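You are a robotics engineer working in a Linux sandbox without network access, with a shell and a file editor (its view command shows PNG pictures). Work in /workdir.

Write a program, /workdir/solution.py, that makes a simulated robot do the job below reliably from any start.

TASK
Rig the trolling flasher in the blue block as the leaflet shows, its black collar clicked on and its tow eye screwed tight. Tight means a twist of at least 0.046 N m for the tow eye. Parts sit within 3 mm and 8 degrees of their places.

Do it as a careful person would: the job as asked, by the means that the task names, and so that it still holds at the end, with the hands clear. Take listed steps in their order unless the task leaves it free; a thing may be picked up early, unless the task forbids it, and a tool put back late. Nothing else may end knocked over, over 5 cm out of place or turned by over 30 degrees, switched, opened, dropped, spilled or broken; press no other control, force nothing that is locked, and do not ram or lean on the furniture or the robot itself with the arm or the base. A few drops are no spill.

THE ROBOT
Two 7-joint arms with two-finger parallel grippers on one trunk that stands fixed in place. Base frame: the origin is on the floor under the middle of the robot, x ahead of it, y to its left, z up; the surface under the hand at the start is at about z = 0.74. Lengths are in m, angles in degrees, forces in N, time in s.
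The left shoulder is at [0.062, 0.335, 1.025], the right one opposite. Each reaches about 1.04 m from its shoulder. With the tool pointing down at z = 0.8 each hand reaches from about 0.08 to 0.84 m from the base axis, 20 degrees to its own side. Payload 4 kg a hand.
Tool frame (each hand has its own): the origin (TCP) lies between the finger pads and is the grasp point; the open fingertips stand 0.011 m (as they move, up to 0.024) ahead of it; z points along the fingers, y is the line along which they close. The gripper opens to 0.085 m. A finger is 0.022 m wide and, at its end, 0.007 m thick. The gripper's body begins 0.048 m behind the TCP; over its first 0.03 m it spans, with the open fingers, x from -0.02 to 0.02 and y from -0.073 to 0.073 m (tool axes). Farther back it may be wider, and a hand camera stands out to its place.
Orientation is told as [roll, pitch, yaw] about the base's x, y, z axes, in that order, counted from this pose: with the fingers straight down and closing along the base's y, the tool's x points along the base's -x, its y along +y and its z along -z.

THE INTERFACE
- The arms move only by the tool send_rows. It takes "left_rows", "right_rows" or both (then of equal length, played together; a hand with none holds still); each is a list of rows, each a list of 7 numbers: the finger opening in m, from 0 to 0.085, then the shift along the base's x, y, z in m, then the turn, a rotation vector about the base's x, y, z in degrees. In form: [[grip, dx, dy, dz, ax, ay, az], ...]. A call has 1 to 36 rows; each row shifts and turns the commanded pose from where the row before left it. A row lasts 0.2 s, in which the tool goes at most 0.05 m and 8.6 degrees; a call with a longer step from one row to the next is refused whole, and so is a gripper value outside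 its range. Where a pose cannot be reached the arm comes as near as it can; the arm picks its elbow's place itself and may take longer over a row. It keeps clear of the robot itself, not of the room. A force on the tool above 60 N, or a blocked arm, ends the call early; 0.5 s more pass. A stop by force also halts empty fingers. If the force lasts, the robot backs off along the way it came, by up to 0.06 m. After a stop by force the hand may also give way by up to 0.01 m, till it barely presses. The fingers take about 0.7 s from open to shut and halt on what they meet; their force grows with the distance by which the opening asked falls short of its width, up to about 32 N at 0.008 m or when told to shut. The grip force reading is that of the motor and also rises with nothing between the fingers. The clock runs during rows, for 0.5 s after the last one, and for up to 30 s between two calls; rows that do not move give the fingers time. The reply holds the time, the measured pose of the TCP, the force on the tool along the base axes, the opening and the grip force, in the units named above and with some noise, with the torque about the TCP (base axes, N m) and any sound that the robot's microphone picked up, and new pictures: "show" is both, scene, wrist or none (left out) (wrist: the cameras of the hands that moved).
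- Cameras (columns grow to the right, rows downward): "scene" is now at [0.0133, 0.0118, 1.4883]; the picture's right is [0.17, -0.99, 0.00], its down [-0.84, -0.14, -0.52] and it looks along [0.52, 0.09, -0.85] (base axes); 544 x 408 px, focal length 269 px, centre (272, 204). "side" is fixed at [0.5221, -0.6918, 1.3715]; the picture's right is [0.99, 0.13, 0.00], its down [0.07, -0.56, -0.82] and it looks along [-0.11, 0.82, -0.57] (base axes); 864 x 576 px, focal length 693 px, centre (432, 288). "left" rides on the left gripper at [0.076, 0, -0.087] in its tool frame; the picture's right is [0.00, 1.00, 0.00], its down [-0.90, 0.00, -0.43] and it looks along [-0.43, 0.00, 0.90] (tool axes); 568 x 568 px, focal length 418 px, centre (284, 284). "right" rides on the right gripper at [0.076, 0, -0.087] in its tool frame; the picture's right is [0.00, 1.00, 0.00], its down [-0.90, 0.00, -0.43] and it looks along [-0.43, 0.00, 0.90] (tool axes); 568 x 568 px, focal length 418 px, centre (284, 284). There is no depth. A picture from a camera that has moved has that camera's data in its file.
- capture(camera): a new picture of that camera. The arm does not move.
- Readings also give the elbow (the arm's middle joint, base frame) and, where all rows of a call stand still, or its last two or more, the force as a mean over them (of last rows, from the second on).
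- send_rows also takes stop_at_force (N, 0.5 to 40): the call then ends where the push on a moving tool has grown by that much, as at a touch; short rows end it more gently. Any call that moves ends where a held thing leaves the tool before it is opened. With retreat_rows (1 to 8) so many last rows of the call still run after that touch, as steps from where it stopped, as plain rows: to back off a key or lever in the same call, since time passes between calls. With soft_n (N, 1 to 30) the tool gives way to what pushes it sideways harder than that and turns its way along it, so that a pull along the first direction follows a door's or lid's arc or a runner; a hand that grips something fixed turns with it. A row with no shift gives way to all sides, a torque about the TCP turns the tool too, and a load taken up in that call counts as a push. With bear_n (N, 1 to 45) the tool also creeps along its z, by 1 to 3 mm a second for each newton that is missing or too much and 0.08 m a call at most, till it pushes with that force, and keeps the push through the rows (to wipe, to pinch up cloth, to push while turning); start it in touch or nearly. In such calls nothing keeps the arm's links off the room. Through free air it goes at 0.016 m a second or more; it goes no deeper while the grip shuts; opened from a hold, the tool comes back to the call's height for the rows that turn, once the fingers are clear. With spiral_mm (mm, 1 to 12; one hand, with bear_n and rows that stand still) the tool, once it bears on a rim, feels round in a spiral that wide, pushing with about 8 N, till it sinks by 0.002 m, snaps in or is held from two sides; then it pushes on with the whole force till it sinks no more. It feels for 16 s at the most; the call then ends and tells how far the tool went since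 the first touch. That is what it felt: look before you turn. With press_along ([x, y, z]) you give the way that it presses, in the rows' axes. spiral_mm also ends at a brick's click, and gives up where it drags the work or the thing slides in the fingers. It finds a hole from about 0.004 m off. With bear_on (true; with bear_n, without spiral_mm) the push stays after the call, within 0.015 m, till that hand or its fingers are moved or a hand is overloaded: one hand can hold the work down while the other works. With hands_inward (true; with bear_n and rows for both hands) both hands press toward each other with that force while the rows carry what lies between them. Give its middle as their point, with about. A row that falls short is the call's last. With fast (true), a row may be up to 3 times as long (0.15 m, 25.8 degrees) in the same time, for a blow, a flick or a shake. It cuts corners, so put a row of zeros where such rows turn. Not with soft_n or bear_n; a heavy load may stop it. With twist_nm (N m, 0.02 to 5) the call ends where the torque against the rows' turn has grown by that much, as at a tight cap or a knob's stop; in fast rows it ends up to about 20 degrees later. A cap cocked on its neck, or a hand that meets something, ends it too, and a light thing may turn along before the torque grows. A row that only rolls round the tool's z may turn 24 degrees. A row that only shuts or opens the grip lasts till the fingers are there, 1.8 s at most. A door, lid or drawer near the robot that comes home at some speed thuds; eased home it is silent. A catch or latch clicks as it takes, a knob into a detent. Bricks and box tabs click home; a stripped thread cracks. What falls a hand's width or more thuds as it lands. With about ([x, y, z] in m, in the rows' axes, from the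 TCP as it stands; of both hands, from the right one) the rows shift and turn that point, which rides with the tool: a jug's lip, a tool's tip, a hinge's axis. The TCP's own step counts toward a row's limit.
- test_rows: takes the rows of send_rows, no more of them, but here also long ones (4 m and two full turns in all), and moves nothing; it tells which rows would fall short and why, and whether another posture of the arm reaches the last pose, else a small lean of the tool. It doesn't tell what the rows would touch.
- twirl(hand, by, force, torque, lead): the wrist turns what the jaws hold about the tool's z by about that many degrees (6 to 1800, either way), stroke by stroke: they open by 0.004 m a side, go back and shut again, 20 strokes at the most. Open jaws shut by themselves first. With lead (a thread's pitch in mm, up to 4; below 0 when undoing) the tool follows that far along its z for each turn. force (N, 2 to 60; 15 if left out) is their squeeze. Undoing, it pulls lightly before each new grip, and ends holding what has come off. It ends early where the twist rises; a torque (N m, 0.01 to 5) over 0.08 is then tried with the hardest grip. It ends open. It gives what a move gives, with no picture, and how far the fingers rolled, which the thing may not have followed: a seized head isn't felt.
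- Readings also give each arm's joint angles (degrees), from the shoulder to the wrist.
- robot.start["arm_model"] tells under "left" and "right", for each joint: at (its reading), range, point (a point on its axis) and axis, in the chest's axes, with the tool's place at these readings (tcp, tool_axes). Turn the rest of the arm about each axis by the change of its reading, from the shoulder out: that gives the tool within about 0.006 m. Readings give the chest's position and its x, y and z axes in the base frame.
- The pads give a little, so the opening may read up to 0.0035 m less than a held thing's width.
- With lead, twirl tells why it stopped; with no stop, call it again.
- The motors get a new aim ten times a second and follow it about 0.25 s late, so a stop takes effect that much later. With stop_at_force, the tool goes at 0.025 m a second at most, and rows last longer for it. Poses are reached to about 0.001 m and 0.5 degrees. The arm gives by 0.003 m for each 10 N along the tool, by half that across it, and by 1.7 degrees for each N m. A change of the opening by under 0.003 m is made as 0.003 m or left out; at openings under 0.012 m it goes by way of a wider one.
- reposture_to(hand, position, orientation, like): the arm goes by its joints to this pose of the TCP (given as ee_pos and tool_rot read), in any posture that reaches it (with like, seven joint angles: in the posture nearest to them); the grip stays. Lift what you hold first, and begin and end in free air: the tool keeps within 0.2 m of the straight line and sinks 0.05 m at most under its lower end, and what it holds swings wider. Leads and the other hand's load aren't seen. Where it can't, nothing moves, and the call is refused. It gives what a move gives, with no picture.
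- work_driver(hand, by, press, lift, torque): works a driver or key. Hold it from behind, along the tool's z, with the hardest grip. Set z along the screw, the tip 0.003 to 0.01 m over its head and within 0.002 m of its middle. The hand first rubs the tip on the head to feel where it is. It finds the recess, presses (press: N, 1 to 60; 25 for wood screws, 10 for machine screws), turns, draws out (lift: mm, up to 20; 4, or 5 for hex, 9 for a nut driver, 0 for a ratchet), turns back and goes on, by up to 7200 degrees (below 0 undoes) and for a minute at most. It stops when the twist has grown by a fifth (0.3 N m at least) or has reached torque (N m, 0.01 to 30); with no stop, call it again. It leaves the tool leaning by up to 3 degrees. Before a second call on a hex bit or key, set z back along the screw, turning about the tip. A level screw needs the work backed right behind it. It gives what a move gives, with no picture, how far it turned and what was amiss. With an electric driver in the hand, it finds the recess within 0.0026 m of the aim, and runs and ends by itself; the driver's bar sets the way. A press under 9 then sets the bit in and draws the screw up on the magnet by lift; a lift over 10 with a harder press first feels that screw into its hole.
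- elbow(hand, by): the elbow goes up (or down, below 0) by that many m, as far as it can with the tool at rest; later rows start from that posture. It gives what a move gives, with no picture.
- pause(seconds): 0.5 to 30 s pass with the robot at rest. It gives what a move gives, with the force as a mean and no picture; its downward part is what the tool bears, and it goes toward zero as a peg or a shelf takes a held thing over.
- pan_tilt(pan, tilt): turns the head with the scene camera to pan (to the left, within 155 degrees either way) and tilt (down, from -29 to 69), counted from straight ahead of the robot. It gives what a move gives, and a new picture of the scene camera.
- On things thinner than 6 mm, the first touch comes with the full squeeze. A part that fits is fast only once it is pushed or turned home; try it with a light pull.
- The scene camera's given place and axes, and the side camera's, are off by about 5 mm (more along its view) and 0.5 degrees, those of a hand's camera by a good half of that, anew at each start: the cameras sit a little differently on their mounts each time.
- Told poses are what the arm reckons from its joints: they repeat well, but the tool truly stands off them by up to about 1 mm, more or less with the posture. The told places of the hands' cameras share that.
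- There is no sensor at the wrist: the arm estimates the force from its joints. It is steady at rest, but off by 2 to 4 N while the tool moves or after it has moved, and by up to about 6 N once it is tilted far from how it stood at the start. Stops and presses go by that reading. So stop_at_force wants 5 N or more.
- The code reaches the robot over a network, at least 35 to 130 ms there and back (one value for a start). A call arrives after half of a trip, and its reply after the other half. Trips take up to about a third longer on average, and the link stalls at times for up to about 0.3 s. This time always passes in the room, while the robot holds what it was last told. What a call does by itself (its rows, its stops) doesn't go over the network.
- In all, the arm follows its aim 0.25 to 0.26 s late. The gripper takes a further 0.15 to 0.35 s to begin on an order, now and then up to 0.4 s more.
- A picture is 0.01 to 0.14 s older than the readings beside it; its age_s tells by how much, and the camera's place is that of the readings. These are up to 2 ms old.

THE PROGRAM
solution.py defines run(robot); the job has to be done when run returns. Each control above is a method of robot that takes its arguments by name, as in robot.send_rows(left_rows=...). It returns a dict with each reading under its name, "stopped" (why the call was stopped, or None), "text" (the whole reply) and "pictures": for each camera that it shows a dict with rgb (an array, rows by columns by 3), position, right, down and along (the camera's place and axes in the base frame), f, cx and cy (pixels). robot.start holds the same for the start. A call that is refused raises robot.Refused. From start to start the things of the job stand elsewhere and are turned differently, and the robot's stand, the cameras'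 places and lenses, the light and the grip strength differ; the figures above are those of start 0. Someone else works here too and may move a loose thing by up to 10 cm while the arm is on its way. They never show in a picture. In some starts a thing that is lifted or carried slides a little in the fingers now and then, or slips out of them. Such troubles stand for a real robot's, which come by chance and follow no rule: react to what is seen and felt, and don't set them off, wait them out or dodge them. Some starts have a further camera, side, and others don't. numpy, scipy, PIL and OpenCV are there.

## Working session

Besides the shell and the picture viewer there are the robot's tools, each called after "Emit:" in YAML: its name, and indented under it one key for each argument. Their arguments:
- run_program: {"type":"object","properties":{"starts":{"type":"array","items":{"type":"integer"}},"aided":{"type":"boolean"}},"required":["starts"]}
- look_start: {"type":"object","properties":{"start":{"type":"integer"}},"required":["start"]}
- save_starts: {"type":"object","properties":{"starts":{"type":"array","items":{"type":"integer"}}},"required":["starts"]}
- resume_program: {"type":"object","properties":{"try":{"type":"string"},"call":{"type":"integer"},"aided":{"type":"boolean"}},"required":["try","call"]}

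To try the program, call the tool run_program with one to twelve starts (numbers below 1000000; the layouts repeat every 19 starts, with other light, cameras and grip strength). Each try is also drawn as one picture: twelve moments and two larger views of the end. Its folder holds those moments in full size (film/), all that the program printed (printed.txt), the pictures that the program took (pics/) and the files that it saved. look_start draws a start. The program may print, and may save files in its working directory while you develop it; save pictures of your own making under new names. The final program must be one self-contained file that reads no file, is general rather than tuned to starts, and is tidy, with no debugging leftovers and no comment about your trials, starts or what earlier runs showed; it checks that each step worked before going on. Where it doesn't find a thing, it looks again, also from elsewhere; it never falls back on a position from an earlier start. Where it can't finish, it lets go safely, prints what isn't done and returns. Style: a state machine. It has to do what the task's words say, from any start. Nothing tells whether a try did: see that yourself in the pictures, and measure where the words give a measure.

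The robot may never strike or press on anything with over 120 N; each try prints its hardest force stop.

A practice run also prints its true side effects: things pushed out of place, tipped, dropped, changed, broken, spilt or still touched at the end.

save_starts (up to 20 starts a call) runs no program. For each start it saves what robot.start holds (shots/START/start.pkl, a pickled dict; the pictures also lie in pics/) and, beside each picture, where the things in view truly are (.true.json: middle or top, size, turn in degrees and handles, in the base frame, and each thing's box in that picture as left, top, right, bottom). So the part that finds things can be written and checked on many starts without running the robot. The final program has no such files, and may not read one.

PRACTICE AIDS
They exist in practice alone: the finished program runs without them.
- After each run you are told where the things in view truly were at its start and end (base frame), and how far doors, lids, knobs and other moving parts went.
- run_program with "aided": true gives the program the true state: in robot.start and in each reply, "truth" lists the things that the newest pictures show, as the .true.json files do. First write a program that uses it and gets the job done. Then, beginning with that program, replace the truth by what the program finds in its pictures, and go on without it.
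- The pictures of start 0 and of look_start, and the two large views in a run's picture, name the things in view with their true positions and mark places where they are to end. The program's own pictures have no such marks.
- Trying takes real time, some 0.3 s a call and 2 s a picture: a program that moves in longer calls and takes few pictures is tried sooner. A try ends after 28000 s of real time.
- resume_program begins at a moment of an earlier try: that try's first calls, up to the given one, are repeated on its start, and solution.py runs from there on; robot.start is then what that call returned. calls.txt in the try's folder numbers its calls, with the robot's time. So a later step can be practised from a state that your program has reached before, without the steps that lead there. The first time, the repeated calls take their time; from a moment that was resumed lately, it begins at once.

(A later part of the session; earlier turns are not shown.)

```bash
cd /workdir; sed -n 700,980p src/g_job.py
```

```text
        """Presses the collar down with the fingertips, one on each side of the bush's boss, till it clicks."""
        arm, gap = self.arm, 0.017
        corner = np.array([-PAD_HALF, 0, fingertip(gap)])
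        arm.slide(UP * 0.018, step=0.008)
        arm.grip = gap
        for back in (1.0, 3.0, -1.0):
            pose = pinching(self.part.pose(UP * COLLAR.height) - back * MM * heading(self.side), hand(self.side, THREAD_TILT), corner)
            arm.move(pose.shifted(UP * 0.02), step=0.01)
            arm.settle(pose.shifted(UP * 0.012), corner, rise=6 * MM)
            arm.slide(-UP * 0.015, step=0.0012, stop_at_force=8)
            log(arm, "touch", pose)
            self.push_till_click()
            arm.slide(UP * 0.012, step=0.005)
            if self.clicked:
                break
        return self.draw_back

    def draw_back(self):
        """Takes the fingers off the shaft and looks whether the part is in its place."""
        arm, part = self.arm, self.part
        lifted = arm.aim.shifted(UP * 0.015)
        arm.move(lifted, step=0.008)
        arm.grip = max(arm.grip, 0.04)
        view = arm.look(lifted.shifted(self.way_out(lifted) + UP * 0.01), step=0.02)
        seen = presence(part, view, self.bench.board)
        note("rigged", part, None, seen, [view])
        return self.count_in() if seen > PLAIN or self.felt else self.check_shaft

    def check_shaft(self):
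        """Looks whether a part that has slipped over the shaft has come down to its place."""
        arm, part = self.arm, self.part
        part.pose = Pose(self.shaft.pose(UP * self.seat_height()), self.block.pose.R)
        pose = Pose(part.pose.p + UP * 0.035 - 0.06 * heading(self.side), hand(self.side, THREAD_TILT))
        arm.set_grip(0.06, rest=3)
        self.travel(arm, pose)
        view = arm.look()
        turns = [Thing(part.kind, part.pose @ Pose(R=spin(angle))) for angle in range(0, 90, 8 if part.shape in (STAR, CARRIER) else 90)]
        seen, part.pose = max([(presence(each, view, self.bench.board), each.pose) for each in turns], key=lambda each: each[0])
        note("checked", part, None, seen, [view])
        if seen < PLAIN:
            self.bench.forget(part)
            return self.survey
        return self.press_collar if part.shape is COLLAR and not self.clicked else self.count_in()

    # ------------------------------------------------------------ the leaves

    def leaf_seat(self, slot, turned=0.0):
        return self.rigged(CARRIER)[0].pose @ Pose(R=spin(90 * slot + turned)) @ Pose(LEAF_SEAT)

    def place_rotor(self, pose):
        self.rigged(CARRIER)[0].pose = pose
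        for leaf in self.rigged(LEAF):
            leaf.pose = self.leaf_seat(leaf.slot)

    def measure_spinner(self, thing, views):
        """The pose of the star or the carrier, which turn freely on the shaft."""
        shape, prior, fits = thing.shape, self.on_axis(thing), []
        for angle in range(-45, 45, 5):
            rough = best_move(shape, prior @ Pose(R=spin(angle)), views, shifts(*LEVEL * 0.005))
            fits.append(fit(shape, rough, views, [0.002, 0.002, 0.0012], [0.5, 0.5, 5], (4, 3, 2, 2)))
        pose, share = max(fits, key=lambda each: each[1])
        note("rotor", Thing(thing.kind, pose), thing.pose, share, views)
        return pose

    def askew(self, thing):
        return wrap(thing.pose.yaw - self.block.pose.yaw, 90)

    def over_slot(self, slot, turned=0.0):
        """The tool poses in which the held leaf is brought to a slot, the last with the leaf in its seat."""
        seat = self.leaf_seat(slot, turned)
        goal = seat @ self.arm.held.inverse()
        return [goal.shifted(UP * 0.03 + seat.R @ [0.015, 0.02, 0]), goal.shifted(UP * 0.028), goal]

    def slot_leaf(self):
        arm, part = self.arm, self.part
        empty = set(range(4)) - {leaf.slot for leaf in self.rigged(LEAF)}
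        for slot in sorted(empty, key=lambda slot: self.strain(arm, self.over_slot(slot)[1])):
            poses = self.over_slot(slot)
            if self.go(arm, poses[0], poses[1:]):
                break
        else:
            raise Trouble("no slot for the leaf is within reach")
        self.place_rotor(self.measure_spinner(self.rigged(CARRIER)[0], [arm.look(), arm.look(poses[1])]))
        if not self.sink_leaf(self.leaf_seat(slot)):
            raise Trouble("the leaf does not go into its slot")
        part.slot = slot
        self.turn_rotor(empty - {slot})
        self.let_go(self.leaf_seat(slot))
        arm.slide(UP * 0.025, step=0.008)
        view = self.glance(arm, part.pose.R @ [0.012, 0.03, 0], part.pose.R @ [0.012, -0.03, 0])
        found, share = fit(LEAF, part.pose, [view], 0.001, 3)
        note("rigged", Thing(part.kind, found), part.pose, share, [view])
        return self.count_in()

    def sink_leaf(self, seat):
        """Lowers the held leaf into a slot, trying a little to either side where it stands up; tells whether it is in."""
        arm = self.arm
        for aside in (0, 1.5, -1.5, 3, -3):
            arm.settle(seat @ Pose([0, aside * MM, 0.022]) @ arm.held.inverse(), arm.held.p, rise=6 * MM)
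            note("over", Thing(self.part.kind, arm.pose @ arm.held), None, 0, [arm.look()])
            foot = self.lower(0.025, -seat.axis, step=0.0012, force=6)
            log(arm, "in %.1f" % ((foot - seat.p)[2] / MM))
            if foot[2] < seat.p[2] + 0.005:
                return True
            arm.slide(UP * (seat.p[2] + 0.024 - foot[2]), step=0.004)
        return False

    def turn_rotor(self, empty):
        """Turns the carrier by the leaf in the fingers: to bring an empty slot near, at last to square it with the block."""
        arm, carrier, options = self.arm, self.rigged(CARRIER)[0], []
        for angle in np.arange(-90, 91, 15 if empty else 90) - self.askew(carrier):
            strain = min([self.strain(arm, self.over_slot(slot, angle)[1]) for slot in empty], default=0)
            options.append((max(0, strain - 1.5) + abs(angle) / 90, angle))
        start = carrier.pose.inverse() @ arm.aim.shifted(UP * 1.5 * MM)
        for _, angle in sorted(options):
            arc = [carrier.pose @ Pose(R=spin(each)) @ start for each in np.linspace(0, angle, int(abs(angle) / 4) + 2)]
            if self.roomy(arm, arm.chain.follow(arm.joints, arc + spread([arc[-1], arc[-1].shifted(UP * 0.04)]))):
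                if abs(angle) > 2:
                    arm.move(*arc, rest=1)
                    log(arm, "turned %.0f" % angle)
                    self.place_rotor(carrier.pose @ Pose(R=spin(angle)))
                return

    # ------------------------------------------------------------ the tow eye

    def start_eye(self):
        """Sets the tow eye on the shaft's tip."""
        arm, top = self.arm, SHAFT.height
        az = azimuth(self.shaft.pose.p - arm.chain.shoulder)
        over = self.on_shaft(top + 0.015, az)
        looks = [over.shifted(-0.01 * heading(az) + way * heading(az + 90)) for way in (0.04, -0.04)]
        self.travel(arm, looks[0], [looks[1], self.on_shaft(top - 0.012, az)])
        views = [arm.look(), arm.look(looks[1])]
        self.measure_shaft(views)
        self.check_hold(views)
        arm.move(self.on_shaft(top + 0.014, az), step=0.02)
        arm.settle(self.on_shaft(top + 0.004, az), arm.held.p)
        short = self.lower_on_shaft(top - 0.012, step=0.001, force=6)
        note("ontip", Thing(self.part.kind, arm.pose @ arm.held), None, 0, [arm.look()])
        if not 0.0015 < short < 0.0135:
            raise Trouble("the tow eye does not sit on the shaft's tip")
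        return self.tighten

    def round_tip(self, az):
        """The tool pose that has the pads round the tow eye's body, if the shaft stands plumb."""
        return Pose(self.shaft.pose.p + UP * (SHAFT.height - 0.007 + fingertip(self.part.kind.width)), hand(az, 0))

    def twirl(self, by):
        """Screws the tow eye on, and tells whether it has come tight. The hand drifts in this, so it is led back after."""
        arm = self.arm
        try:
            arm.read(self.robot.twirl(hand=arm.name, by=by, force=25, torque=TIGHT, lead=PITCH))
        except self.robot.Refused:
            arm.take_stock()
        arm.aim, arm.grip = arm.pose, arm.opening
        log(arm, "twirl")
        if arm.opening < 0.008:
            raise Trouble("the fingers have lost the tow eye")
        tight, goal = "torque asked for" in (arm.reply["stopped"] or ""), self.round_tip(hand_angles(arm.aim.R)[0])
        arm.move(Pose(arm.aim.p + np.clip(goal.p - arm.aim.p, -2 * MM, 2 * MM), goal.R), step=0.002, rest=1)
        return tight

    def tighten(self):
        """Screws the tow eye on till the twist has reached its mark twice running."""
        arm = self.arm
        arm.load, arm.lost = None, Pose(self.shaft.pose(UP * (SHAFT.height - 0.007)), self.shaft.pose.R)
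        if not any(self.twirl(240) and self.twirl(60) for _ in range(20)):
            raise Trouble("the tow eye does not come tight")
        self.part.pose, arm.lost = arm.lost, None
        arm.set_grip(0.04, rest=3)
        arm.slide(UP * 0.04, step=0.01)
        return self.count_in()

    def feel_for_eye(self):
        """Shuts the fingers round the shaft's tip, to learn whether the tow eye sits there."""
        arm = self.arm
        pose = self.round_tip(azimuth(self.shaft.pose.p - arm.chain.shoulder))
        arm.set_grip(0.04, rest=3)
        self.travel(arm, pose.shifted(UP * 0.035), [pose])
        arm.move(pose, step=0.004, stop_at_force=8)
        arm.set_grip(0.0, rest=3)
        log(arm, "felt")
        if abs(arm.opening - self.part.kind.width) < 0.003:
            return self.tighten
        arm.set_grip(0.04, rest=3)
        self.leave(arm)
        return self.survey

    # ------------------------------------------------------------ the star and the rotor, which turn freely

    def check_rig(self):
        """Looks at the finished rig from the side: do the star and the rotor stand as the leaflet shows them from above?"""
        arm, spinners = self.arm, self.rigged(STAR) + self.rigged(CARRIER)
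        ways = [[Pose(self.shaft.pose.p + 0.11 * (UP - heading(az)), hand(az, THREAD_TILT)) for az in (first, first + 40)]
                for first in range(0, 360, 20)]
        arm.set_grip(OPEN, rest=3)
        second = self.easiest(ways)[1]
        views = [arm.look(), arm.look(second)]
        for view in views:
            view.covered |= HOOD.draw(view, self.on_axis(self.rigged(HOOD)[0]))
        spinners[0].pose = self.measure_spinner(spinners[0], views)
        self.place_rotor(self.measure_spinner(spinners[1], views))
        self.part = next((thing for thing in spinners if abs(self.askew(thing)) > 4), None)
        self.square = self.part is None
        self.handlings += 1
        return self.finish if self.square or self.handlings > 8 else self.turn_square

    def easiest(self, ways):
        """Goes to the start of the easiest of some ways of the hand, and gives that way."""
        for poses in sorted(ways, key=lambda poses: max(self.effort(self.arm, pose) for pose in poses)):
            if self.go(self.arm, poses[0], poses[1:]):
                return poses
        raise Trouble("the %s arm finds no way" % self.arm.name)

    def turn_square(self):
        """Takes an arm of the star or of the carrier loosely between the fingers and leads it round the shaft."""
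        arm, part, ways = self.arm, self.part, []
        first, radius, height, gap = (45, 0.054, 0, 0.014) if part.shape is STAR else (0, 0.031, 0.012, 0.009)
        angle = -self.askew(part) - 2 * np.sign(self.askew(part))
        for az in part.pose.yaw + first + np.arange(0, 360, 90):
            start = pinching(part.pose.p + UP * height - radius * heading(az), hand(az, THREAD_TILT), pinch_point(gap, 6 * MM, THREAD_TILT))
            arc = [swung(start, part.pose.p, each) for each in np.linspace(0, angle, int(abs(angle) / 2) + 2)]
            ways.append([start.shifted(self.way_out(start)), *arc, arc[-1].shifted(self.way_out(arc[-1]))])
        arm.set_grip(gap + 0.012, rest=3)
        _, start, *arc, away = self.easiest(ways)
        if arm.move(start, step=0.005, stop_at_force=8):
            arm.set_grip(gap, rest=4)
            arm.move(*arc, rest=2)
            log(arm, "swung %.0f" % angle)
            arm.set_grip(gap + 0.012, rest=3)
        arm.slide(self.way_out(arm.aim), step=0.012)
        return self.check_rig

    # ------------------------------------------------------------ troubles and the end

    def lay_aside(self):
        return self.put_back if self.part.kind.perch else self.set_down

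    def recover(self):
        """Gets clear. A part still in the fingers is tried again, at times with a new grip; a lost one is looked for."""
        arm, part = self.arm, self.part
        if not arm:
            return self.survey
        arm.take_stock()
        over_shaft = arm.lost and self.shaft and self.from_block(arm.lost(part.shape.middle)) < 0.03
        if arm.lost:
            self.bench.forget(part)
        if not arm.load:
            arm.lost = None
            arm.set_grip(max(arm.grip, spread_for(arm.width)), rest=3)
        self.leave(arm)
        if arm.load:
            return self.place() if self.troubles % 3 else self.lay_aside()
        if over_shaft and part.shape is EYE:
            return self.feel_for_eye
        return self.check_shaft if over_shaft and self.side is not None and part.shape is not LEAF else self.survey

    def finish(self):
        """Puts down what is held, takes the hands away and tells what is left undone."""
        for step in (lambda: self.lay_aside()(), self.set_down, self.let_down):
            with contextlib.suppress(Trouble, self.robot.Refused):
                if self.arm and self.arm.load:
                    self.leave(self.arm)
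                    step()
        for arm in self.arms:
            with contextlib.suppress(Trouble, self.robot.Refused):
                self.park(arm)
        left = ORDER[len(self.rig):] + ["clicking the collar on"] * (bool(self.rigged(COLLAR)) and not self.clicked)
        left += ["setting the star and the rotor square"] * (not self.square)
        print("Not done: %s." % ", ".join(left) if left else "The flasher is rigged.")

    def let_down(self):
        """Lowers what is held onto whatever is below, and lets go."""
        self.lower(self.arm.pose.p[2] - TABLE_Z, step=0.004)
        self.let_go(self.arm.pose @ self.arm.held)


def run(robot):
    Rigger(robot).run()
```

```bash
cd /workdir; cat src/e_motion.py; sed -n 130,329p src/b_arm.py
```

```text
# ---------------------------------------------------------------- moving about

PARKED = np.array([0.0, 0, 0, 52, 0, 95, 0])


def joint_line(a, b, step):
    return np.linspace(a, b, int(abs(b - a).max() / step) + 2)[1:]


class Mover:
    """Takes the hands from place to place, clear of the things on the bench and of the walls round it.

    Long ways are made by the joints, short ones by rows.
    """

    def __init__(self, robot):
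        self.robot = robot
        self.arms = [Arm(robot, "right"), Arm(robot, "left")]
        self.bench = None

    def hull(self, arm):
        """Boxes round a hand and what it holds."""
        boxes = hand_boxes(arm.opening if arm.load else max(arm.grip, arm.opening))
        if not arm.load:
            return boxes
        points = arm.held(arm.load.shape.cloud)
        cells = np.floor(points / 0.025) @ [1, 100, 10000]
        lumps = [points[cells == cell] for cell in np.unique(cells)]
        return np.concatenate([boxes, [[lump.min(0) - MM, lump.max(0) + MM] for lump in lumps]])

    def roomy(self, arm, track):
        """Whether the forearm and hand keep off the walls, the robot and what stands tall, along a joint path."""
        if track is None:
            return False
        cloud = self.bench.cloud(arm.load)
        tall = cloud[cloud[:, 2] > 0.92][::3]
        posts = np.array([[0, 0], *[each.chain.shoulder[:2] for each in self.arms]])
        here = arm.chain.forward(arm.joints)[1][3:, :2].max(0)
        walls = np.maximum(self.bench.board.p[:2] + WALLS, here + 0.02)
        for q in track[::-2]:
            tool, points, _ = arm.chain.forward(q)
            forearm, fist = np.linspace(points[3], points[5], 6), np.linspace(points[5], tool.p, 5)
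            limb = np.concatenate([forearm, fist])
            if np.any(limb[:, :2] > walls) or points[3, 2] < arm.chain.shoulder[2] + 0.07:
                return False
            if norm(limb[:, :2]).min() < 0.16 or norm(fist[:, None, :2] - posts).min() < 0.15:
                return False
            if len(tall) and norm(forearm[:, None] - tall).min() < 0.075:
                return False
        return True

    def postures(self, arm, poses):
        """Postures at the first of some poses, from which the arm can go through the others."""
        path = spread(poses)
        return (q for q in arm.chain.postures(poses[0]) if self.roomy(arm, arm.chain.follow(q, path)))

    def reaches(self, arm, *poses):
        return next(self.postures(arm, poses), None) is not None

    def clear(self, arm, poses, margin):
        boxes, cloud = self.hull(arm), self.bench.cloud(arm.load)
        return all(min(self.bench.room(pose, boxes, cloud), self.bench.headroom(pose, boxes)) > margin for pose in poses)

    def free_above(self, arm, pose):
        """The lowest pose over a given one that has free air all round, as far as the arm reaches."""
        for _ in range(30):
            higher = pose.shifted(UP * 0.01)
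            if self.clear(arm, [pose], 0.028) or norm(arm.chain.wrist(higher)) > 0.715:
                break
            pose = higher
        return pose

    def passable(self, arm, stops):
        """Whether the arm can go by its joints from stop to stop."""
        if any(q is None for q in stops):
            return False
        track = np.concatenate([joint_line(a, b, 2.5) for a, b in zip(stops, stops[1:])])
        if not self.roomy(arm, track) or not all(arm.chain.within(q) for q in stops[1:]):
            return False
        tools = [arm.chain.forward(q)[0] for q in track]
        ends = np.array([arm.chain.forward(stops[0])[0].p, tools[-1].p])
        return all(self.clear(arm, [tool], min(0.025, norm(ends - tool.p).min() / 4)) for tool in tools[::-1])

    def joint_route(self, arm, goal):
        """The stops of the lowest way by the joints that touches nothing, or None."""
        start = arm.joints
        routes = [[start, goal]]
        for height in (0.9, 0.98, 1.05, 1.11, 1.17):
            a, b = arm.chain.lifted(start, height), arm.chain.lifted(goal, height)
            routes += [[start, a, goal], [start, b, goal], [start, a, b, goal]]
        routes += [[start, a, PARKED, b, goal], [start, PARKED, goal]]
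        for lift, bend in itertools.product((15, 30, 45), (0, 20, -15)):
            c, d = (q - [0, min(lift, q[1] + 15), 0, -bend, 0, 0, 0] for q in (start, goal))
            routes += [[start, c, b, goal], [start, a, d, goal], [start, c, d, goal], [start, c, PARKED, d, goal]]
        return next((stops for stops in routes if self.passable(arm, stops)), None)

    def ride(self, arm, stops, goal):
        """Goes along a route in hops that keep the tool near a straight line."""
        hops = [q for a, b in zip(stops, stops[1:]) if abs(b - a).max() > 1 for q in arm.chain.hops(a, b)]
        poses = [arm.chain.forward(q)[0] for q in hops[:-1]] + [goal]
        for pose, q in zip(poses, hops):
            if not arm.reposture(pose, q):
                half = (arm.joints + q) / 2
                if not (arm.reposture(arm.chain.forward(half)[0], half) and arm.reposture(pose, q)):
                    return False
        return True

    def glance(self, arm, *steps):
        """A picture from the first of some nearby places that the hand can get to, else from where it is."""
        for step in steps:
            path = spread([arm.aim, arm.aim.shifted(step)])
            if norm(arm.chain.wrist(path[-1])) < 0.722 and self.roomy(arm, arm.chain.follow(arm.joints, path)):
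                if self.clear(arm, path[-1:], 0.004):
                    return arm.look(path[-1], step=0.015)
        return arm.look()

    def look_down(self, arm, eye, target):
        """A picture taken from eye, or from a little farther out, toward a target; None if the arm can't get there."""
        arm.grip = OPEN
        for ahead, az in itertools.product((0, 0.04, 0.08), (0, 40, -40)):
            place = eye + [ahead, 0, 0]
            along = unit(target - place)
            right = unit(np.cross(along, heading(az)))
            if self.go(arm, Pose(place, np.c_[right, np.cross(along, right), along]) @ arm.mount.inverse()):
                return arm.look()
        return None

    def sweep(self, turn_number):
        """Pictures from above along the whole board, each half by the hand on its side; each turn from other places."""
        board, views = self.bench.board, []
        for k, y in enumerate(np.linspace(0.41, -0.41, 7 + turn_number % 3)):
            eye = board([(0.08, -0.05)[(k + turn_number) % 2], y, 0.4])
            views.append(self.look_down(self.arms[int(y > 0.01)], eye, board([-0.03 * (turn_number % 2), 0.8 * y, 0])))
        return [view for view in views if view]

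    def leave(self, arm):
        """Rises into free air."""
        risen = self.free_above(arm, arm.aim)
        if risen is not arm.aim:
            arm.move(risen, step=0.02)

    def go(self, arm, goal, then=()):
        """Brings a hand to a goal, in a posture from which it can go on through the poses of then; tells if it did."""
        for other in self.arms:
            if other is not arm:
                self.park(other)
        if norm(goal.p - arm.aim.p) < 0.2 and norm(rotvec(goal.R @ arm.aim.R.T)) < 0.6:
            if self.clear(arm, spread([arm.aim, goal])[1:], 0.005):
                if self.roomy(arm, arm.chain.follow(arm.joints, spread([arm.aim, goal, *then]))) and arm.move(goal):
                    return True
        self.leave(arm)
        entry = self.free_above(arm, goal)
        if not self.clear(arm, spread([entry, goal]), 0.002):
            return False
        for q in self.postures(arm, [entry, goal, *then]):
            stops = self.joint_route(arm, q)
            if stops and self.ride(arm, stops, entry) and (entry is goal or arm.move(goal, step=0.02)):
                return True
        return False

    def travel(self, arm, goal, then=()):
        if not self.go(arm, goal, then):
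            raise Trouble("the %s arm finds no way" % arm.name)

    def park(self, arm):
        """Folds an arm up out of the way."""
        if abs(arm.joints - PARKED)[[1, 3, 5]].max() < 8 and norm(arm.pose.p - arm.chain.forward(PARKED)[0].p) < 0.03:
            return
        self.leave(arm)
        stops = self.joint_route(arm, PARKED)
        if not (stops and self.ride(arm, stops, arm.chain.forward(PARKED)[0])):
            raise Trouble("the %s arm cannot make way" % arm.name)
    def pixels(x):
        view.camera = CAMERA_MOUNT.nudged(x)
        return view.project(points)

    target, normals = view.outline(points, tangents)
    sign = np.sign(np.round(((view.project(points + 1e-4 * bright) - target) * normals).sum(1), 6))
    gray = cv2.GaussianBlur(view.img.mean(2), (0, 0), 1.5)
    slope = np.dstack([cv2.Sobel(gray, -1, 1, 0), cv2.Sobel(gray, -1, 0, 1)]) / 8
    shifts = np.mgrid[-42:43:1.5, -42:43:1.5].reshape(2, -1).T
    for side in np.split(np.arange(len(points)), 2):
        g = (sample(slope, target[side, None] + shifts) * normals[side, None]).sum(2) * sign[side, None]
        target[side] += shifts[np.clip(g, -0.02, 0.02).mean(0).argmax()]
    x = refine(lambda x: (pixels(x) - target).ravel() / 10, np.zeros(6), sigma)
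    for reach in (6, 4, 3, 2, 2):
        uv = pixels(x)
        offset, strength = view.nearest_edges(uv, normals, reach, sign)
        target = uv + normals * offset[:, None]
        for _ in range(3):
            miss = ((pixels(x) - target) * normals).sum(1)
            weight = np.clip(strength / 0.02, 0, 1) / np.sqrt(1 + (4 * miss / reach) ** 2) / 0.4
            x = refine(lambda x: ((pixels(x) - target) * normals).sum(1) * weight, x, sigma, 1)
    return CAMERA_MOUNT.nudged(x), np.mean((abs(miss) < 0.7) & (strength > 0.01))


class Chain:
    """Kinematics of one arm, to tell in advance what it can reach and where its elbow will go."""

    def __init__(self, start, name):
        model = start["arm_model"][name]
        chest = Pose(start["chest position"], np.array(start["chest axes"]).T)
        self.zero, self.limits = np.array(model["at"]), np.array(model["range"])
        self.points, self.axes = chest(model["point"]), unit(np.array(model["axis"]) @ chest.R.T)
        self.tool = chest @ Pose(model["tcp"], Rotation.from_matrix(np.array(model["tool_axes"]).T).as_matrix())
        self.shoulder = self.points[1]

    def forward(self, q):
        """The tool's pose, and a point and the axis of each joint."""
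        R, t = np.eye(3), np.zeros(3)
        points, axes = np.zeros((7, 3)), np.zeros((7, 3))
        for i, angle in enumerate(np.radians(q - self.zero)):
            points[i], axes[i] = R @ self.points[i] + t, R @ self.axes[i]
            R = R @ turn(self.axes[i] * angle)
            t = points[i] - R @ self.points[i]
        return Pose(t, R) @ self.tool, points, axes

    def wrist(self, pose):
        """The wrist's place for a tool pose, from the shoulder."""
        return pose.p - 0.31 * pose.axis - self.shoulder

    def solve(self, q, pose, rounds, free=1.0):
        """The joint angles nearest to q that give a pose, or None."""
        for _ in range(rounds):
            tool, points, axes = self.forward(q)
            error = np.r_[pose.p - tool.p, 0.3 * rotvec(pose.R @ tool.R.T)]
            if norm(error) < 4e-4:
                return q
            J = np.vstack([np.cross(axes, tool.p - points).T, 0.3 * axes.T]) * free
            dq = np.degrees(J.T @ np.linalg.solve(J @ J.T + 2e-5 * np.eye(6), error))
            q = q + dq * min(1, 30 / abs(dq).max())
        return None

    def within(self, q):
        """Whether the joints are off their stops, with the wrist bent the usual way and the upper arm not leaning back."""
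        return np.all((q > self.limits[:, 0] + 4) & (q < self.limits[:, 1] - 3)) and q[5] > 8 and q[1] > -20

    def postures(self, pose):
        """Joint angles for a pose, those with the elbow highest first."""
        wrist = self.wrist(pose)
        for swivel in (0, 20, -20, 45, -45) if 0.265 < norm(wrist) < 0.728 else ():
            seed = np.array([azimuth(wrist) * self.axes[0, 2] + 0.7 * swivel, 35, swivel, 100, 0, 50, 0])
            q = self.solve(seed, pose, 25, np.arange(7) != 2)
            if q is not None and wrap(q[5]) < 0:
                q = self.solve(q * [1, 1, 1, 1, 1, -1, 1] + [0, 0, 0, 0, 180, 0, 180], pose, 6)
            if q is not None and self.within(wrap(q)):
                yield wrap(q)

    def follow(self, q, poses):
        """The joint angles along a path of small steps; None if it meets a stop or whips the arm round."""
        track = []
        for pose in poses:
            last, q = q, self.solve(q, pose, 6)
            if q is None or not self.within(q) or (track and abs(q - last).max() > 13):
                return None
            track.append(q)
        return track

    def hops(self, a, b):
        """Stops on the straight way by the joints from a to b, between which the tool neither swings wide nor sags."""
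        places = np.array([self.forward(q)[0].p for q in np.linspace(a, b, 9)])
        swings = norm(places - np.linspace(places[0], places[-1], 9)).max()
        if swings < 0.12 and places[[0, -1], 2].min() - places[:, 2].min() < 0.03 and abs(b - a).max() < 165:
            return [b]
        return self.hops(a, (a + b) / 2) + self.hops((a + b) / 2, b)

    def lifted(self, q, height):
        """A posture like q with the tool at a height at least, drawn toward the shoulder if that is out of reach."""
        pose = self.forward(q)[0]
        pose = pose.shifted(UP * max(0.0, height - pose.p[2]))
        while norm(self.wrist(pose)) > 0.71:
            pose = pose.shifted(-0.01 * unit(self.wrist(pose) * [1, 1, 0]))
        return self.solve(q, pose, 25)


class Arm:
    """One arm with its gripper and camera. Rows are steps of the commanded pose, which is kept as aim."""

    def __init__(self, robot, name):
        self.robot, self.name = robot, name
        self.chain = Chain(robot.start, name)
        self.mount = CAMERA_MOUNT
        self.load, self.held, self.lost, self.width = None, None, None, 0.0
        self.read(robot.start)
        self.aim, self.grip = self.pose, min(OPEN, self.opening)
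        self.heard = ""

    def read(self, reply):
        self.reply = reply
        angles = Rotation.from_euler("xyz", reply[self.name + "_tool_rot"], degrees=True)
        self.pose = Pose(reply[self.name + "_ee_pos"], angles.as_matrix() @ FINGERS_DOWN)
        self.opening = reply[self.name + "_opening"]
        self.force = np.array(reply[self.name + "_force"])
        self.joints = np.array(reply[self.name + "_joint angles"])

    def rows(self, poses, step=0.045, turn_step=8.0):
        rows, last = [], self.aim
        for pose in poses:
            change = np.r_[pose.p - last.p, np.degrees(rotvec(pose.R @ last.R.T))]
            count = int(np.ceil(max(norm(change[:3]) / step, norm(change[3:]) / turn_step, 1e-9)))
            rows += [[self.grip, *map(float, change / count)]] * count
            last = pose
        return rows

    def move(self, *poses, step=0.045, turn_step=8.0, rest=0, show=None, **options):
        """Moves through poses and tells whether it got to the last."""
        rows = self.rows(poses, step, turn_step) + [[self.grip, 0, 0, 0, 0, 0, 0]] * rest
        for first in range(0, len(rows), 36):
            batch = rows[first:first + 36]
            if show and first + 36 >= len(rows):
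                options["show"] = show
            self.read(self.robot.send_rows(**{self.name + "_rows": batch}, **options))
            self.heard += self.reply["text"]
            for row in batch:
                self.aim = self.aim.nudged(np.r_[row[1:4], np.radians(row[4:])])
            astray = norm(self.pose.p - self.aim.p) > 6 * MM or norm(rotvec(self.pose.R @ self.aim.R.T)) > 0.04
            if self.reply["stopped"] or astray or "bear_n" in options:
                self.aim = self.pose
                self.check_load()
                return False
            self.check_load()
        return True

    def press(self, force, way, *poses, rest=4, turn_step=0.7):
        """Pushes along a way, also while it moves slowly through poses."""
        self.move(*poses, step=0.004, turn_step=turn_step, rest=rest, bear_n=force, press_along=list(map(float, way)))

    def take_stock(self):
        """Reads anew where the arm is, after a call that was broken off."""
        self.read(self.robot.pause(seconds=0.5))
        self.aim = self.pose

    def check_load(self):
        if self.load and self.opening < max(self.width / 2, self.width - 5 * MM):
            name, self.load, self.lost = self.load.kind.name, None, self.pose @ self.held
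            raise Trouble("the %s slipped from the fingers" % name)

    def settle(self, pose, point=(0, 0, 0), rise=9 * MM):
        """Comes down to a pose again and again, aiming off till a point of the tool stands where it should."""
        offset = np.zeros(3)
        for _ in range(4):
            aim = pose.shifted(offset)
            self.move(aim.shifted([2 * MM, 2 * MM, rise]), *[aim.shifted(UP * rise * k / 6) for k in (3, 2, 1, 0)], rest=1)
            miss = pose(point) - self.pose(point)
            if norm(miss[:2]) < 0.35 * MM:
                break
            offset += 0.8 * np.clip(miss, -2 * MM, 2 * MM)

    def slide(self, by, step=0.045, **options):
        return self.move(self.aim.shifted(by), step=step, **options)

    def set_grip(self, opening, rest=2):
        self.grip = float(np.clip(opening, 0, OPEN))
        self.move(rest=rest)

    def reposture(self, pose, joints):
        angles = Rotation.from_matrix(pose.R @ FINGERS_DOWN).as_euler("xyz", degrees=True)
        try:
            self.read(self.robot.reposture_to(hand=self.name, position=pose.p.tolist(), orientation=angles.tolist(),
                                              like=joints.tolist()))
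        except self.robot.Refused:
            return False
        self.aim = pose if norm(pose.p - self.pose.p) < 4 * MM else self.pose
        self.check_load()
        return True

    def look(self, *poses, **options):
        """A picture of the hand's camera, taken at rest after the given move."""
        self.move(*poses, rest=2, show="wrist", **options)
        pictures = self.reply["pictures"]
        picture = pictures.get(self.name) or self.robot.capture(camera=self.name)["pictures"][self.name]
        return View(picture, self.pose @ self.mount, self.pose, self.opening)
```

```bash
cd /workdir; cat src/a_geom.py | sed -n 1,135p; cat src/f_grasp.py; sed -n 1,60p dev/kinflat.py
```

```text
"""Rigs the trolling flasher in the blue block, in the order of its leaflet."""
import collections
import contextlib
import copy
import itertools

import cv2
import numpy as np
from scipy.spatial import cKDTree
from scipy.spatial.transform import Rotation

MM = 0.001
UP = np.array([0.0, 0.0, 1.0])
FINGERS_DOWN = np.diag([-1.0, 1.0, -1.0])
TABLE_Z, BOARD_Z = 0.74, 0.758
QUARTER = np.array([[0.0, 1.0], [-1.0, 0.0]])


class Trouble(Exception):
    """A step did not work out."""


# ---------------------------------------------------------------- geometry

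def unit(v):
    v = np.asarray(v, float)
    return v / np.maximum(np.linalg.norm(v, axis=-1, keepdims=True), 1e-12)


def norm(v):
    return np.linalg.norm(v, axis=-1)


def turn(rotvec):
    """Rotation matrix of a rotation vector in radians."""
    x, y, z = rotvec
    angle = np.sqrt(x * x + y * y + z * z) + 1e-15
    k = np.array([[0, -z, y], [z, 0, -x], [-y, x, 0]]) / angle
    return np.eye(3) + np.sin(angle) * k + (1 - np.cos(angle)) * k @ k


def rotvec(R):
    return Rotation.from_matrix(R).as_rotvec()


def spin(degrees):
    return turn(UP * np.radians(degrees))


def heading(degrees):
    return spin(degrees)[:, 0]


def pitch(degrees):
    return turn([0, np.radians(degrees), 0])


def tipped(az, degrees):
    """The turn that leans the vertical toward az."""
    return turn(heading(az + 90) * np.radians(degrees))


def azimuth(v):
    return np.degrees(np.arctan2(v[1], v[0]))


def wrap(degrees, period=360.0):
    return (degrees + period / 2) % period - period / 2


def lean(axis):
    """Angle between an axis and the vertical, in degrees."""
    return np.degrees(np.arccos(np.clip(axis[2], -1, 1)))


def angle_between(A, B):
    """How far two sets of axes are turned from each other, in degrees."""
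    return np.degrees(np.arccos(np.clip((np.sum(A * B) - 1) / 2, -1, 1)))


def swing(a, b):
    """Shortest rotation that takes direction a to direction b."""
    a, b = unit(a), unit(b)
    normal = np.cross(a, b)
    if norm(normal) < 1e-9:
        normal = np.cross(a, [0.6, 0.8, 0.0] if abs(a[2]) > 0.5 else UP) * 1e-9
    return turn(unit(normal) * np.arctan2(norm(normal), a @ b))


def hand(az, tilt):
    """Tool axes with the camera side toward az; tilt swings the fingers that way, camera on top."""
    return spin(az) @ pitch(-tilt) @ np.diag([1.0, -1.0, -1.0])


def hand_angles(R):
    az = azimuth(R[:, 1]) + 90
    return wrap(az), np.degrees(np.arctan2(R[:, 2] @ heading(az), -R[2, 2]))


def at_height(p, z):
    return np.array([p[0], p[1], z])


class Pose:
    """Place and axes of a frame."""

    def __init__(self, p=(0, 0, 0), R=None):
        self.p = np.array(p, float)
        self.R = np.eye(3) if R is None else np.array(R, float)

    def __call__(self, points):
        return np.asarray(points) @ self.R.T + self.p

    def __matmul__(self, other):
        return Pose(self(other.p), self.R @ other.R)

    def local(self, points):
        return (np.asarray(points) - self.p) @ self.R

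    def inverse(self):
        return Pose(-self.p @ self.R, self.R.T)

    def shifted(self, by):
        return Pose(self.p + by, self.R)

    def nudged(self, x):
        return Pose(self.p + x[:3], turn(x[3:]) @ self.R)

    @property
    def axis(self):
        return self.R[:, 2]

    @property
    def yaw(self):
        return azimuth(self.R[:, 0])


# ---------------------------------------------------------------- ways to take a part

TILTS = np.arange(-38, 63, 4.0)  # at which the hand can work close over the board
ODD_HOLDS = ((0, 0), (0, 7), (0, -7), (0, 8.5), (0, -8.5), (25, -6), (25, -9), (38, -9), (-25, 9), (-36, 8))  # tilt, mm across the pads


def spread_for(width):
    """The opening with which the fingers go round a part."""
    return min(OPEN, width + 0.012)


def landing(kind, held, width):
    """How best to let a held part go over a level floor: its cost, the tool's pose and whether the part will stand."""
    leans = np.array([lean(hand(0, tilt) @ held.axis) for tilt in TILTS])
    stands = leans.min() < kind.rock
    misses = leans if stands else abs(leans - kind.lying)
    corners, options = box_corners(hand_boxes(spread_for(width))), []
    for tilt, miss in zip(TILTS, misses):
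        if miss < (kind.rock if stands else misses.min() + 10):
            pose = kind.shape.resting(hand(0, tilt) @ held.R, np.zeros(3), 0.0) @ held.inverse()
            drop = max(0.0, -pose(corners)[:, 2].min())
            options.append((drop / MM + 4 * (miss / max(kind.rock, 5)) ** 2, pose.shifted(UP * (drop + 0.3 * MM)), stands))
    return min(options, key=lambda option: option[0])


class Grasp:
    """A way to take a thing: the hand's axes and a spot in the thing's frame, and the point between the pads for it.

    With a final one the thing can go straight to its place; else it is set down first.
    """

    def __init__(self, pose, axes, spot, pinch, width, cost=0.0, final=True):
        self.pose, self.spot, self.width, self.cost, self.final = pose, spot, width, cost, final
        self.tool, self.pinch, self.opening = pinching(spot, axes, pinch), pinch, spread_for(width)


def grasps_of(part, floor):
    if part.shape is SHAFT:
        return shaft_grasps(part)
    if part.flat:
        return itertools.chain(standing_grasps(part) if part.stands else (), rim_grasps(part))
    return standing_grasps(part) if part.stands else lying_grasps(part, floor)


def shaft_grasps(part):
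    """Ways to take the lying shaft: near its tab and deep in the fingers, as far as what is under it allows."""
    kind, down = part.kind, azimuth(-part.pose.R[2])
    holds, dips = kind.hold + np.array([0, -10, 15, 35, 60, 90]) * MM, np.array([11, 7, 5, 3.8, 2.8]) * MM
    for axes, bother in ((hand(down, kind.tilt), 0), (hand(down + 180, -40), 8)):
        tilt = hand_angles(part.pose.R @ axes)[1]
        for hold, dip in itertools.product(holds, dips):
            cost = bother + (kind.dip - dip) / MM + abs(hold - kind.hold) / 0.008
            yield Grasp(part.pose, axes, UP * hold, pinch_point(kind.width, dip, tilt), kind.width, cost)


def standing_grasps(part):
    """Ways to take a part that stands. A carrier that leans swings in the grip, so it has to be stood up first."""
    kind, spot = part.kind, UP * part.kind.hold
    steady = part.shape is not CARRIER or lean(part.pose.axis) < 10
    for angle in kind.spins:
        yield Grasp(part.pose, hand(angle, kind.tilt), spot, pinch_point(kind.width, kind.dip, kind.tilt), kind.width, 0, steady)
        for tilt, x in ODD_HOLDS if not kind.perch else ():
            pinch = pinch_point(kind.width, kind.dip, tilt, x * MM)
            yield Grasp(part.pose, hand(angle, tilt), spot, pinch, kind.width, 14 + abs(x) / 7, False)


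def rim_grasps(part):
    """Ways to take a fallen leaf or star by its rim, some way out from its middle, where there is air under it."""
    if part.shape is LEAF:
        upper = np.array([0, np.sign(part.pose.R[2, 1]), 0])
        face = np.c_[UP, np.cross(upper, UP), upper]
        for out, (az, tilt) in itertools.product(range(0, 22, 2), ((0, -20), (0, -13), (0, -28), (180, 42))):
            width = 2 * leaf_half_width(out) * MM
            pinch = np.array([np.sign(tilt) * PAD_HALF, 0, fingertip(width) - 4 * MM])
            yield Grasp(part.pose, face @ hand(az, tilt), LEAF.middle + UP * out * MM, pinch, width, 10 + out / 4, False)
    else:
        for angle, out, back, tilt in itertools.product(part.kind.spins, range(0, 22, 2), (0, 180), (35, 52)):
            width = 2 * star_half_width(out + 5) * MM
            spot = heading(angle) * out * MM + UP * part.kind.hold
            yield Grasp(part.pose, hand(angle + back, tilt), spot, pinch_point(width, 5 * MM, tilt), width, 10 + out / 2, False)


def lying_grasps(part, floor):
    """Ways to take a part that has fallen over: across its axis, by its ends or, if nothing else fits, askew."""
    kind = part.kind
    for pose in part.ends():
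        toward = azimuth(pose.axis)
        ways = [(az, UP * kind.hold, kind.width) for az in toward + np.arange(0, 360, 180 if lean(pose.axis) < 160 else 30)]
        if kind.reversible:
            ways.append((toward + 90, kind.shape.middle, kind.shape.height))
        for az, spot, width in ways:
            dip = min(pose(spot)[2] - floor - 0.7 * MM, 10 * MM)
            for tilt in (58, 52, 40, 28, 16, 8, 0, -8, -16, -24, -31, -38):
                for x in (-7, -3.5, 0, 3.5, 7) + (-8.5, 8.5) * (tilt == 0):
                    pinch = pinch_point(width, dip, tilt, x * MM)
                    cover = fingertip(width) - pinch[2]
                    if cover < 2.5 * MM:
                        continue
                    grasp = Grasp(pose, pose.R.T @ hand(az, tilt), spot, pinch, width, max(0, 4 * MM - cover) / MM + abs(x) / 14)
                    held = grasp.tool.inverse()
                    on_shaft = upright_tilt(held.axis)
                    threads = kind.shape in (BEAD, KEEL, TUBE, CONE) and (50 < on_shaft < 67 or -39 < on_shaft < -30)
                    if threads and abs(held.axis[1]) < 0.1:
                        hang = -grasp.tool(np.array([[-PAD_HALF, 0, fingertip(width)], [PAD_HALF, 0, fingertip(width)]]))[:, 2].min()
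                        grasp.cost += 2 * (on_shaft < 0) + max(0, hang) / 0.004
                    else:
                        cost, _, stands = landing(kind, held, width)
                        grasp.cost, grasp.final = grasp.cost + cost + (6 if stands else 20), False
                    yield grasp
    for az, (tilt, x) in itertools.product(range(0, 360, 15), ODD_HOLDS + ((52, -7),)):
        across = (part.cloud - part.middle) @ heading(az + 90)
        spot = part.middle + heading(az + 90) * (across.max() + across.min()) / 2
        pinch = pinch_point(np.ptp(across), spot[2] - floor - 0.7 * MM, tilt, x * MM)
        yield Grasp(part.pose, part.pose.R.T @ hand(az, tilt), part.pose.local(spot), pinch, np.ptp(across), 45, False)
"""kinflat.py leaf|star|shaft seeds... : planner test for a dropped flat part"""
exec(open('/workdir/dev/kinlib.py').read())
what=sys.argv[1]
def forward(job,n):
    while len(job.rig)<n:
        due=sorted([t for t in job.bench.loose if job.is_due(t)],key=lambda t:-job.from_block(t.middle))[0];job.part=due
        if due.shape is SHAFT: due.pose=Pose(job.block.pose(UP*(BLOCK.height-TAB_DEPTH)),job.block.pose.R);job.shaft=due
        elif due.shape is LEAF: due.slot=len(job.rigged(LEAF));due.pose=job.leaf_seat(due.slot)
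        else: due.pose=Pose(job.shaft.pose(UP*job.seat_height()),job.block.pose.R)
        job.count_in()
for seed in map(int,sys.argv[2:]):
    rng=np.random.default_rng(seed);t0=time.time();r,job=make(seed%19);b=job.bench
    forward(job,{'leaf':9+int(rng.integers(4)),'star':4,'shaft':0}[what]);n0=len(job.rig)
    part=sorted([t for t in b.loose if job.is_due(t)],key=lambda t:-job.from_block(t.middle))[0];src=part.middle;part.fallen=True
    while True:
        s=rng.uniform(0,1)**2;xy=src*(1-s)+job.block.pose.p*s+np.r_[rng.normal(0,.04,2),0]
        R={'leaf':spin(rng.uniform(0,360))@pitch(90)@spin(rng.choice([90,-90])),'star':spin(rng.uniform(0,90)),'shaft':spin(rng.normal(-90,25))@pitch(91)@spin(90+rng.uniform(-42,42))}[what]
        part.pose=part.shape.resting(R,xy,BOARD_Z);c=b.cloud(part);c=c[c[:,2]<BOARD_Z+.008]
        if b.inset(xy)>.012 and cKDTree(c[:,:2]).query(part.cloud[:,:2])[0].min()>.004 and job.from_block(xy)>.07: break
    LOG.clear();LOG.append('%s n=%d at %s az %d:'%(what,n0,b.board.local(xy)[:2].round(2),azimuth(part.pose.axis)))
    if what=='leaf': LOG.append('label' if part.pose.R[2,1]>0 else 'plain')
    job.part=part;state=job.approach;n=0;job.arm=job.arms[0]
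    while len(job.rig)==n0 and n<60:
        try:
            nm=state.__name__;t1=time.time();state=state();n+=1
            if nm=='slide_part': LOG.append('-> %s (%.0fs)'%(b.board.local(part.middle)[:2].round(2),time.time()-t1))
        except Trouble as e:
            LOG.append('\n   TROUBLE %s in %s'%(e,state.__name__));break
    print(seed,'%.0fs'%(time.time()-t0),' '.join(LOG).replace('settled ','>'),'' if len(job.rig)>n0 else 'FAIL',flush=True)
```

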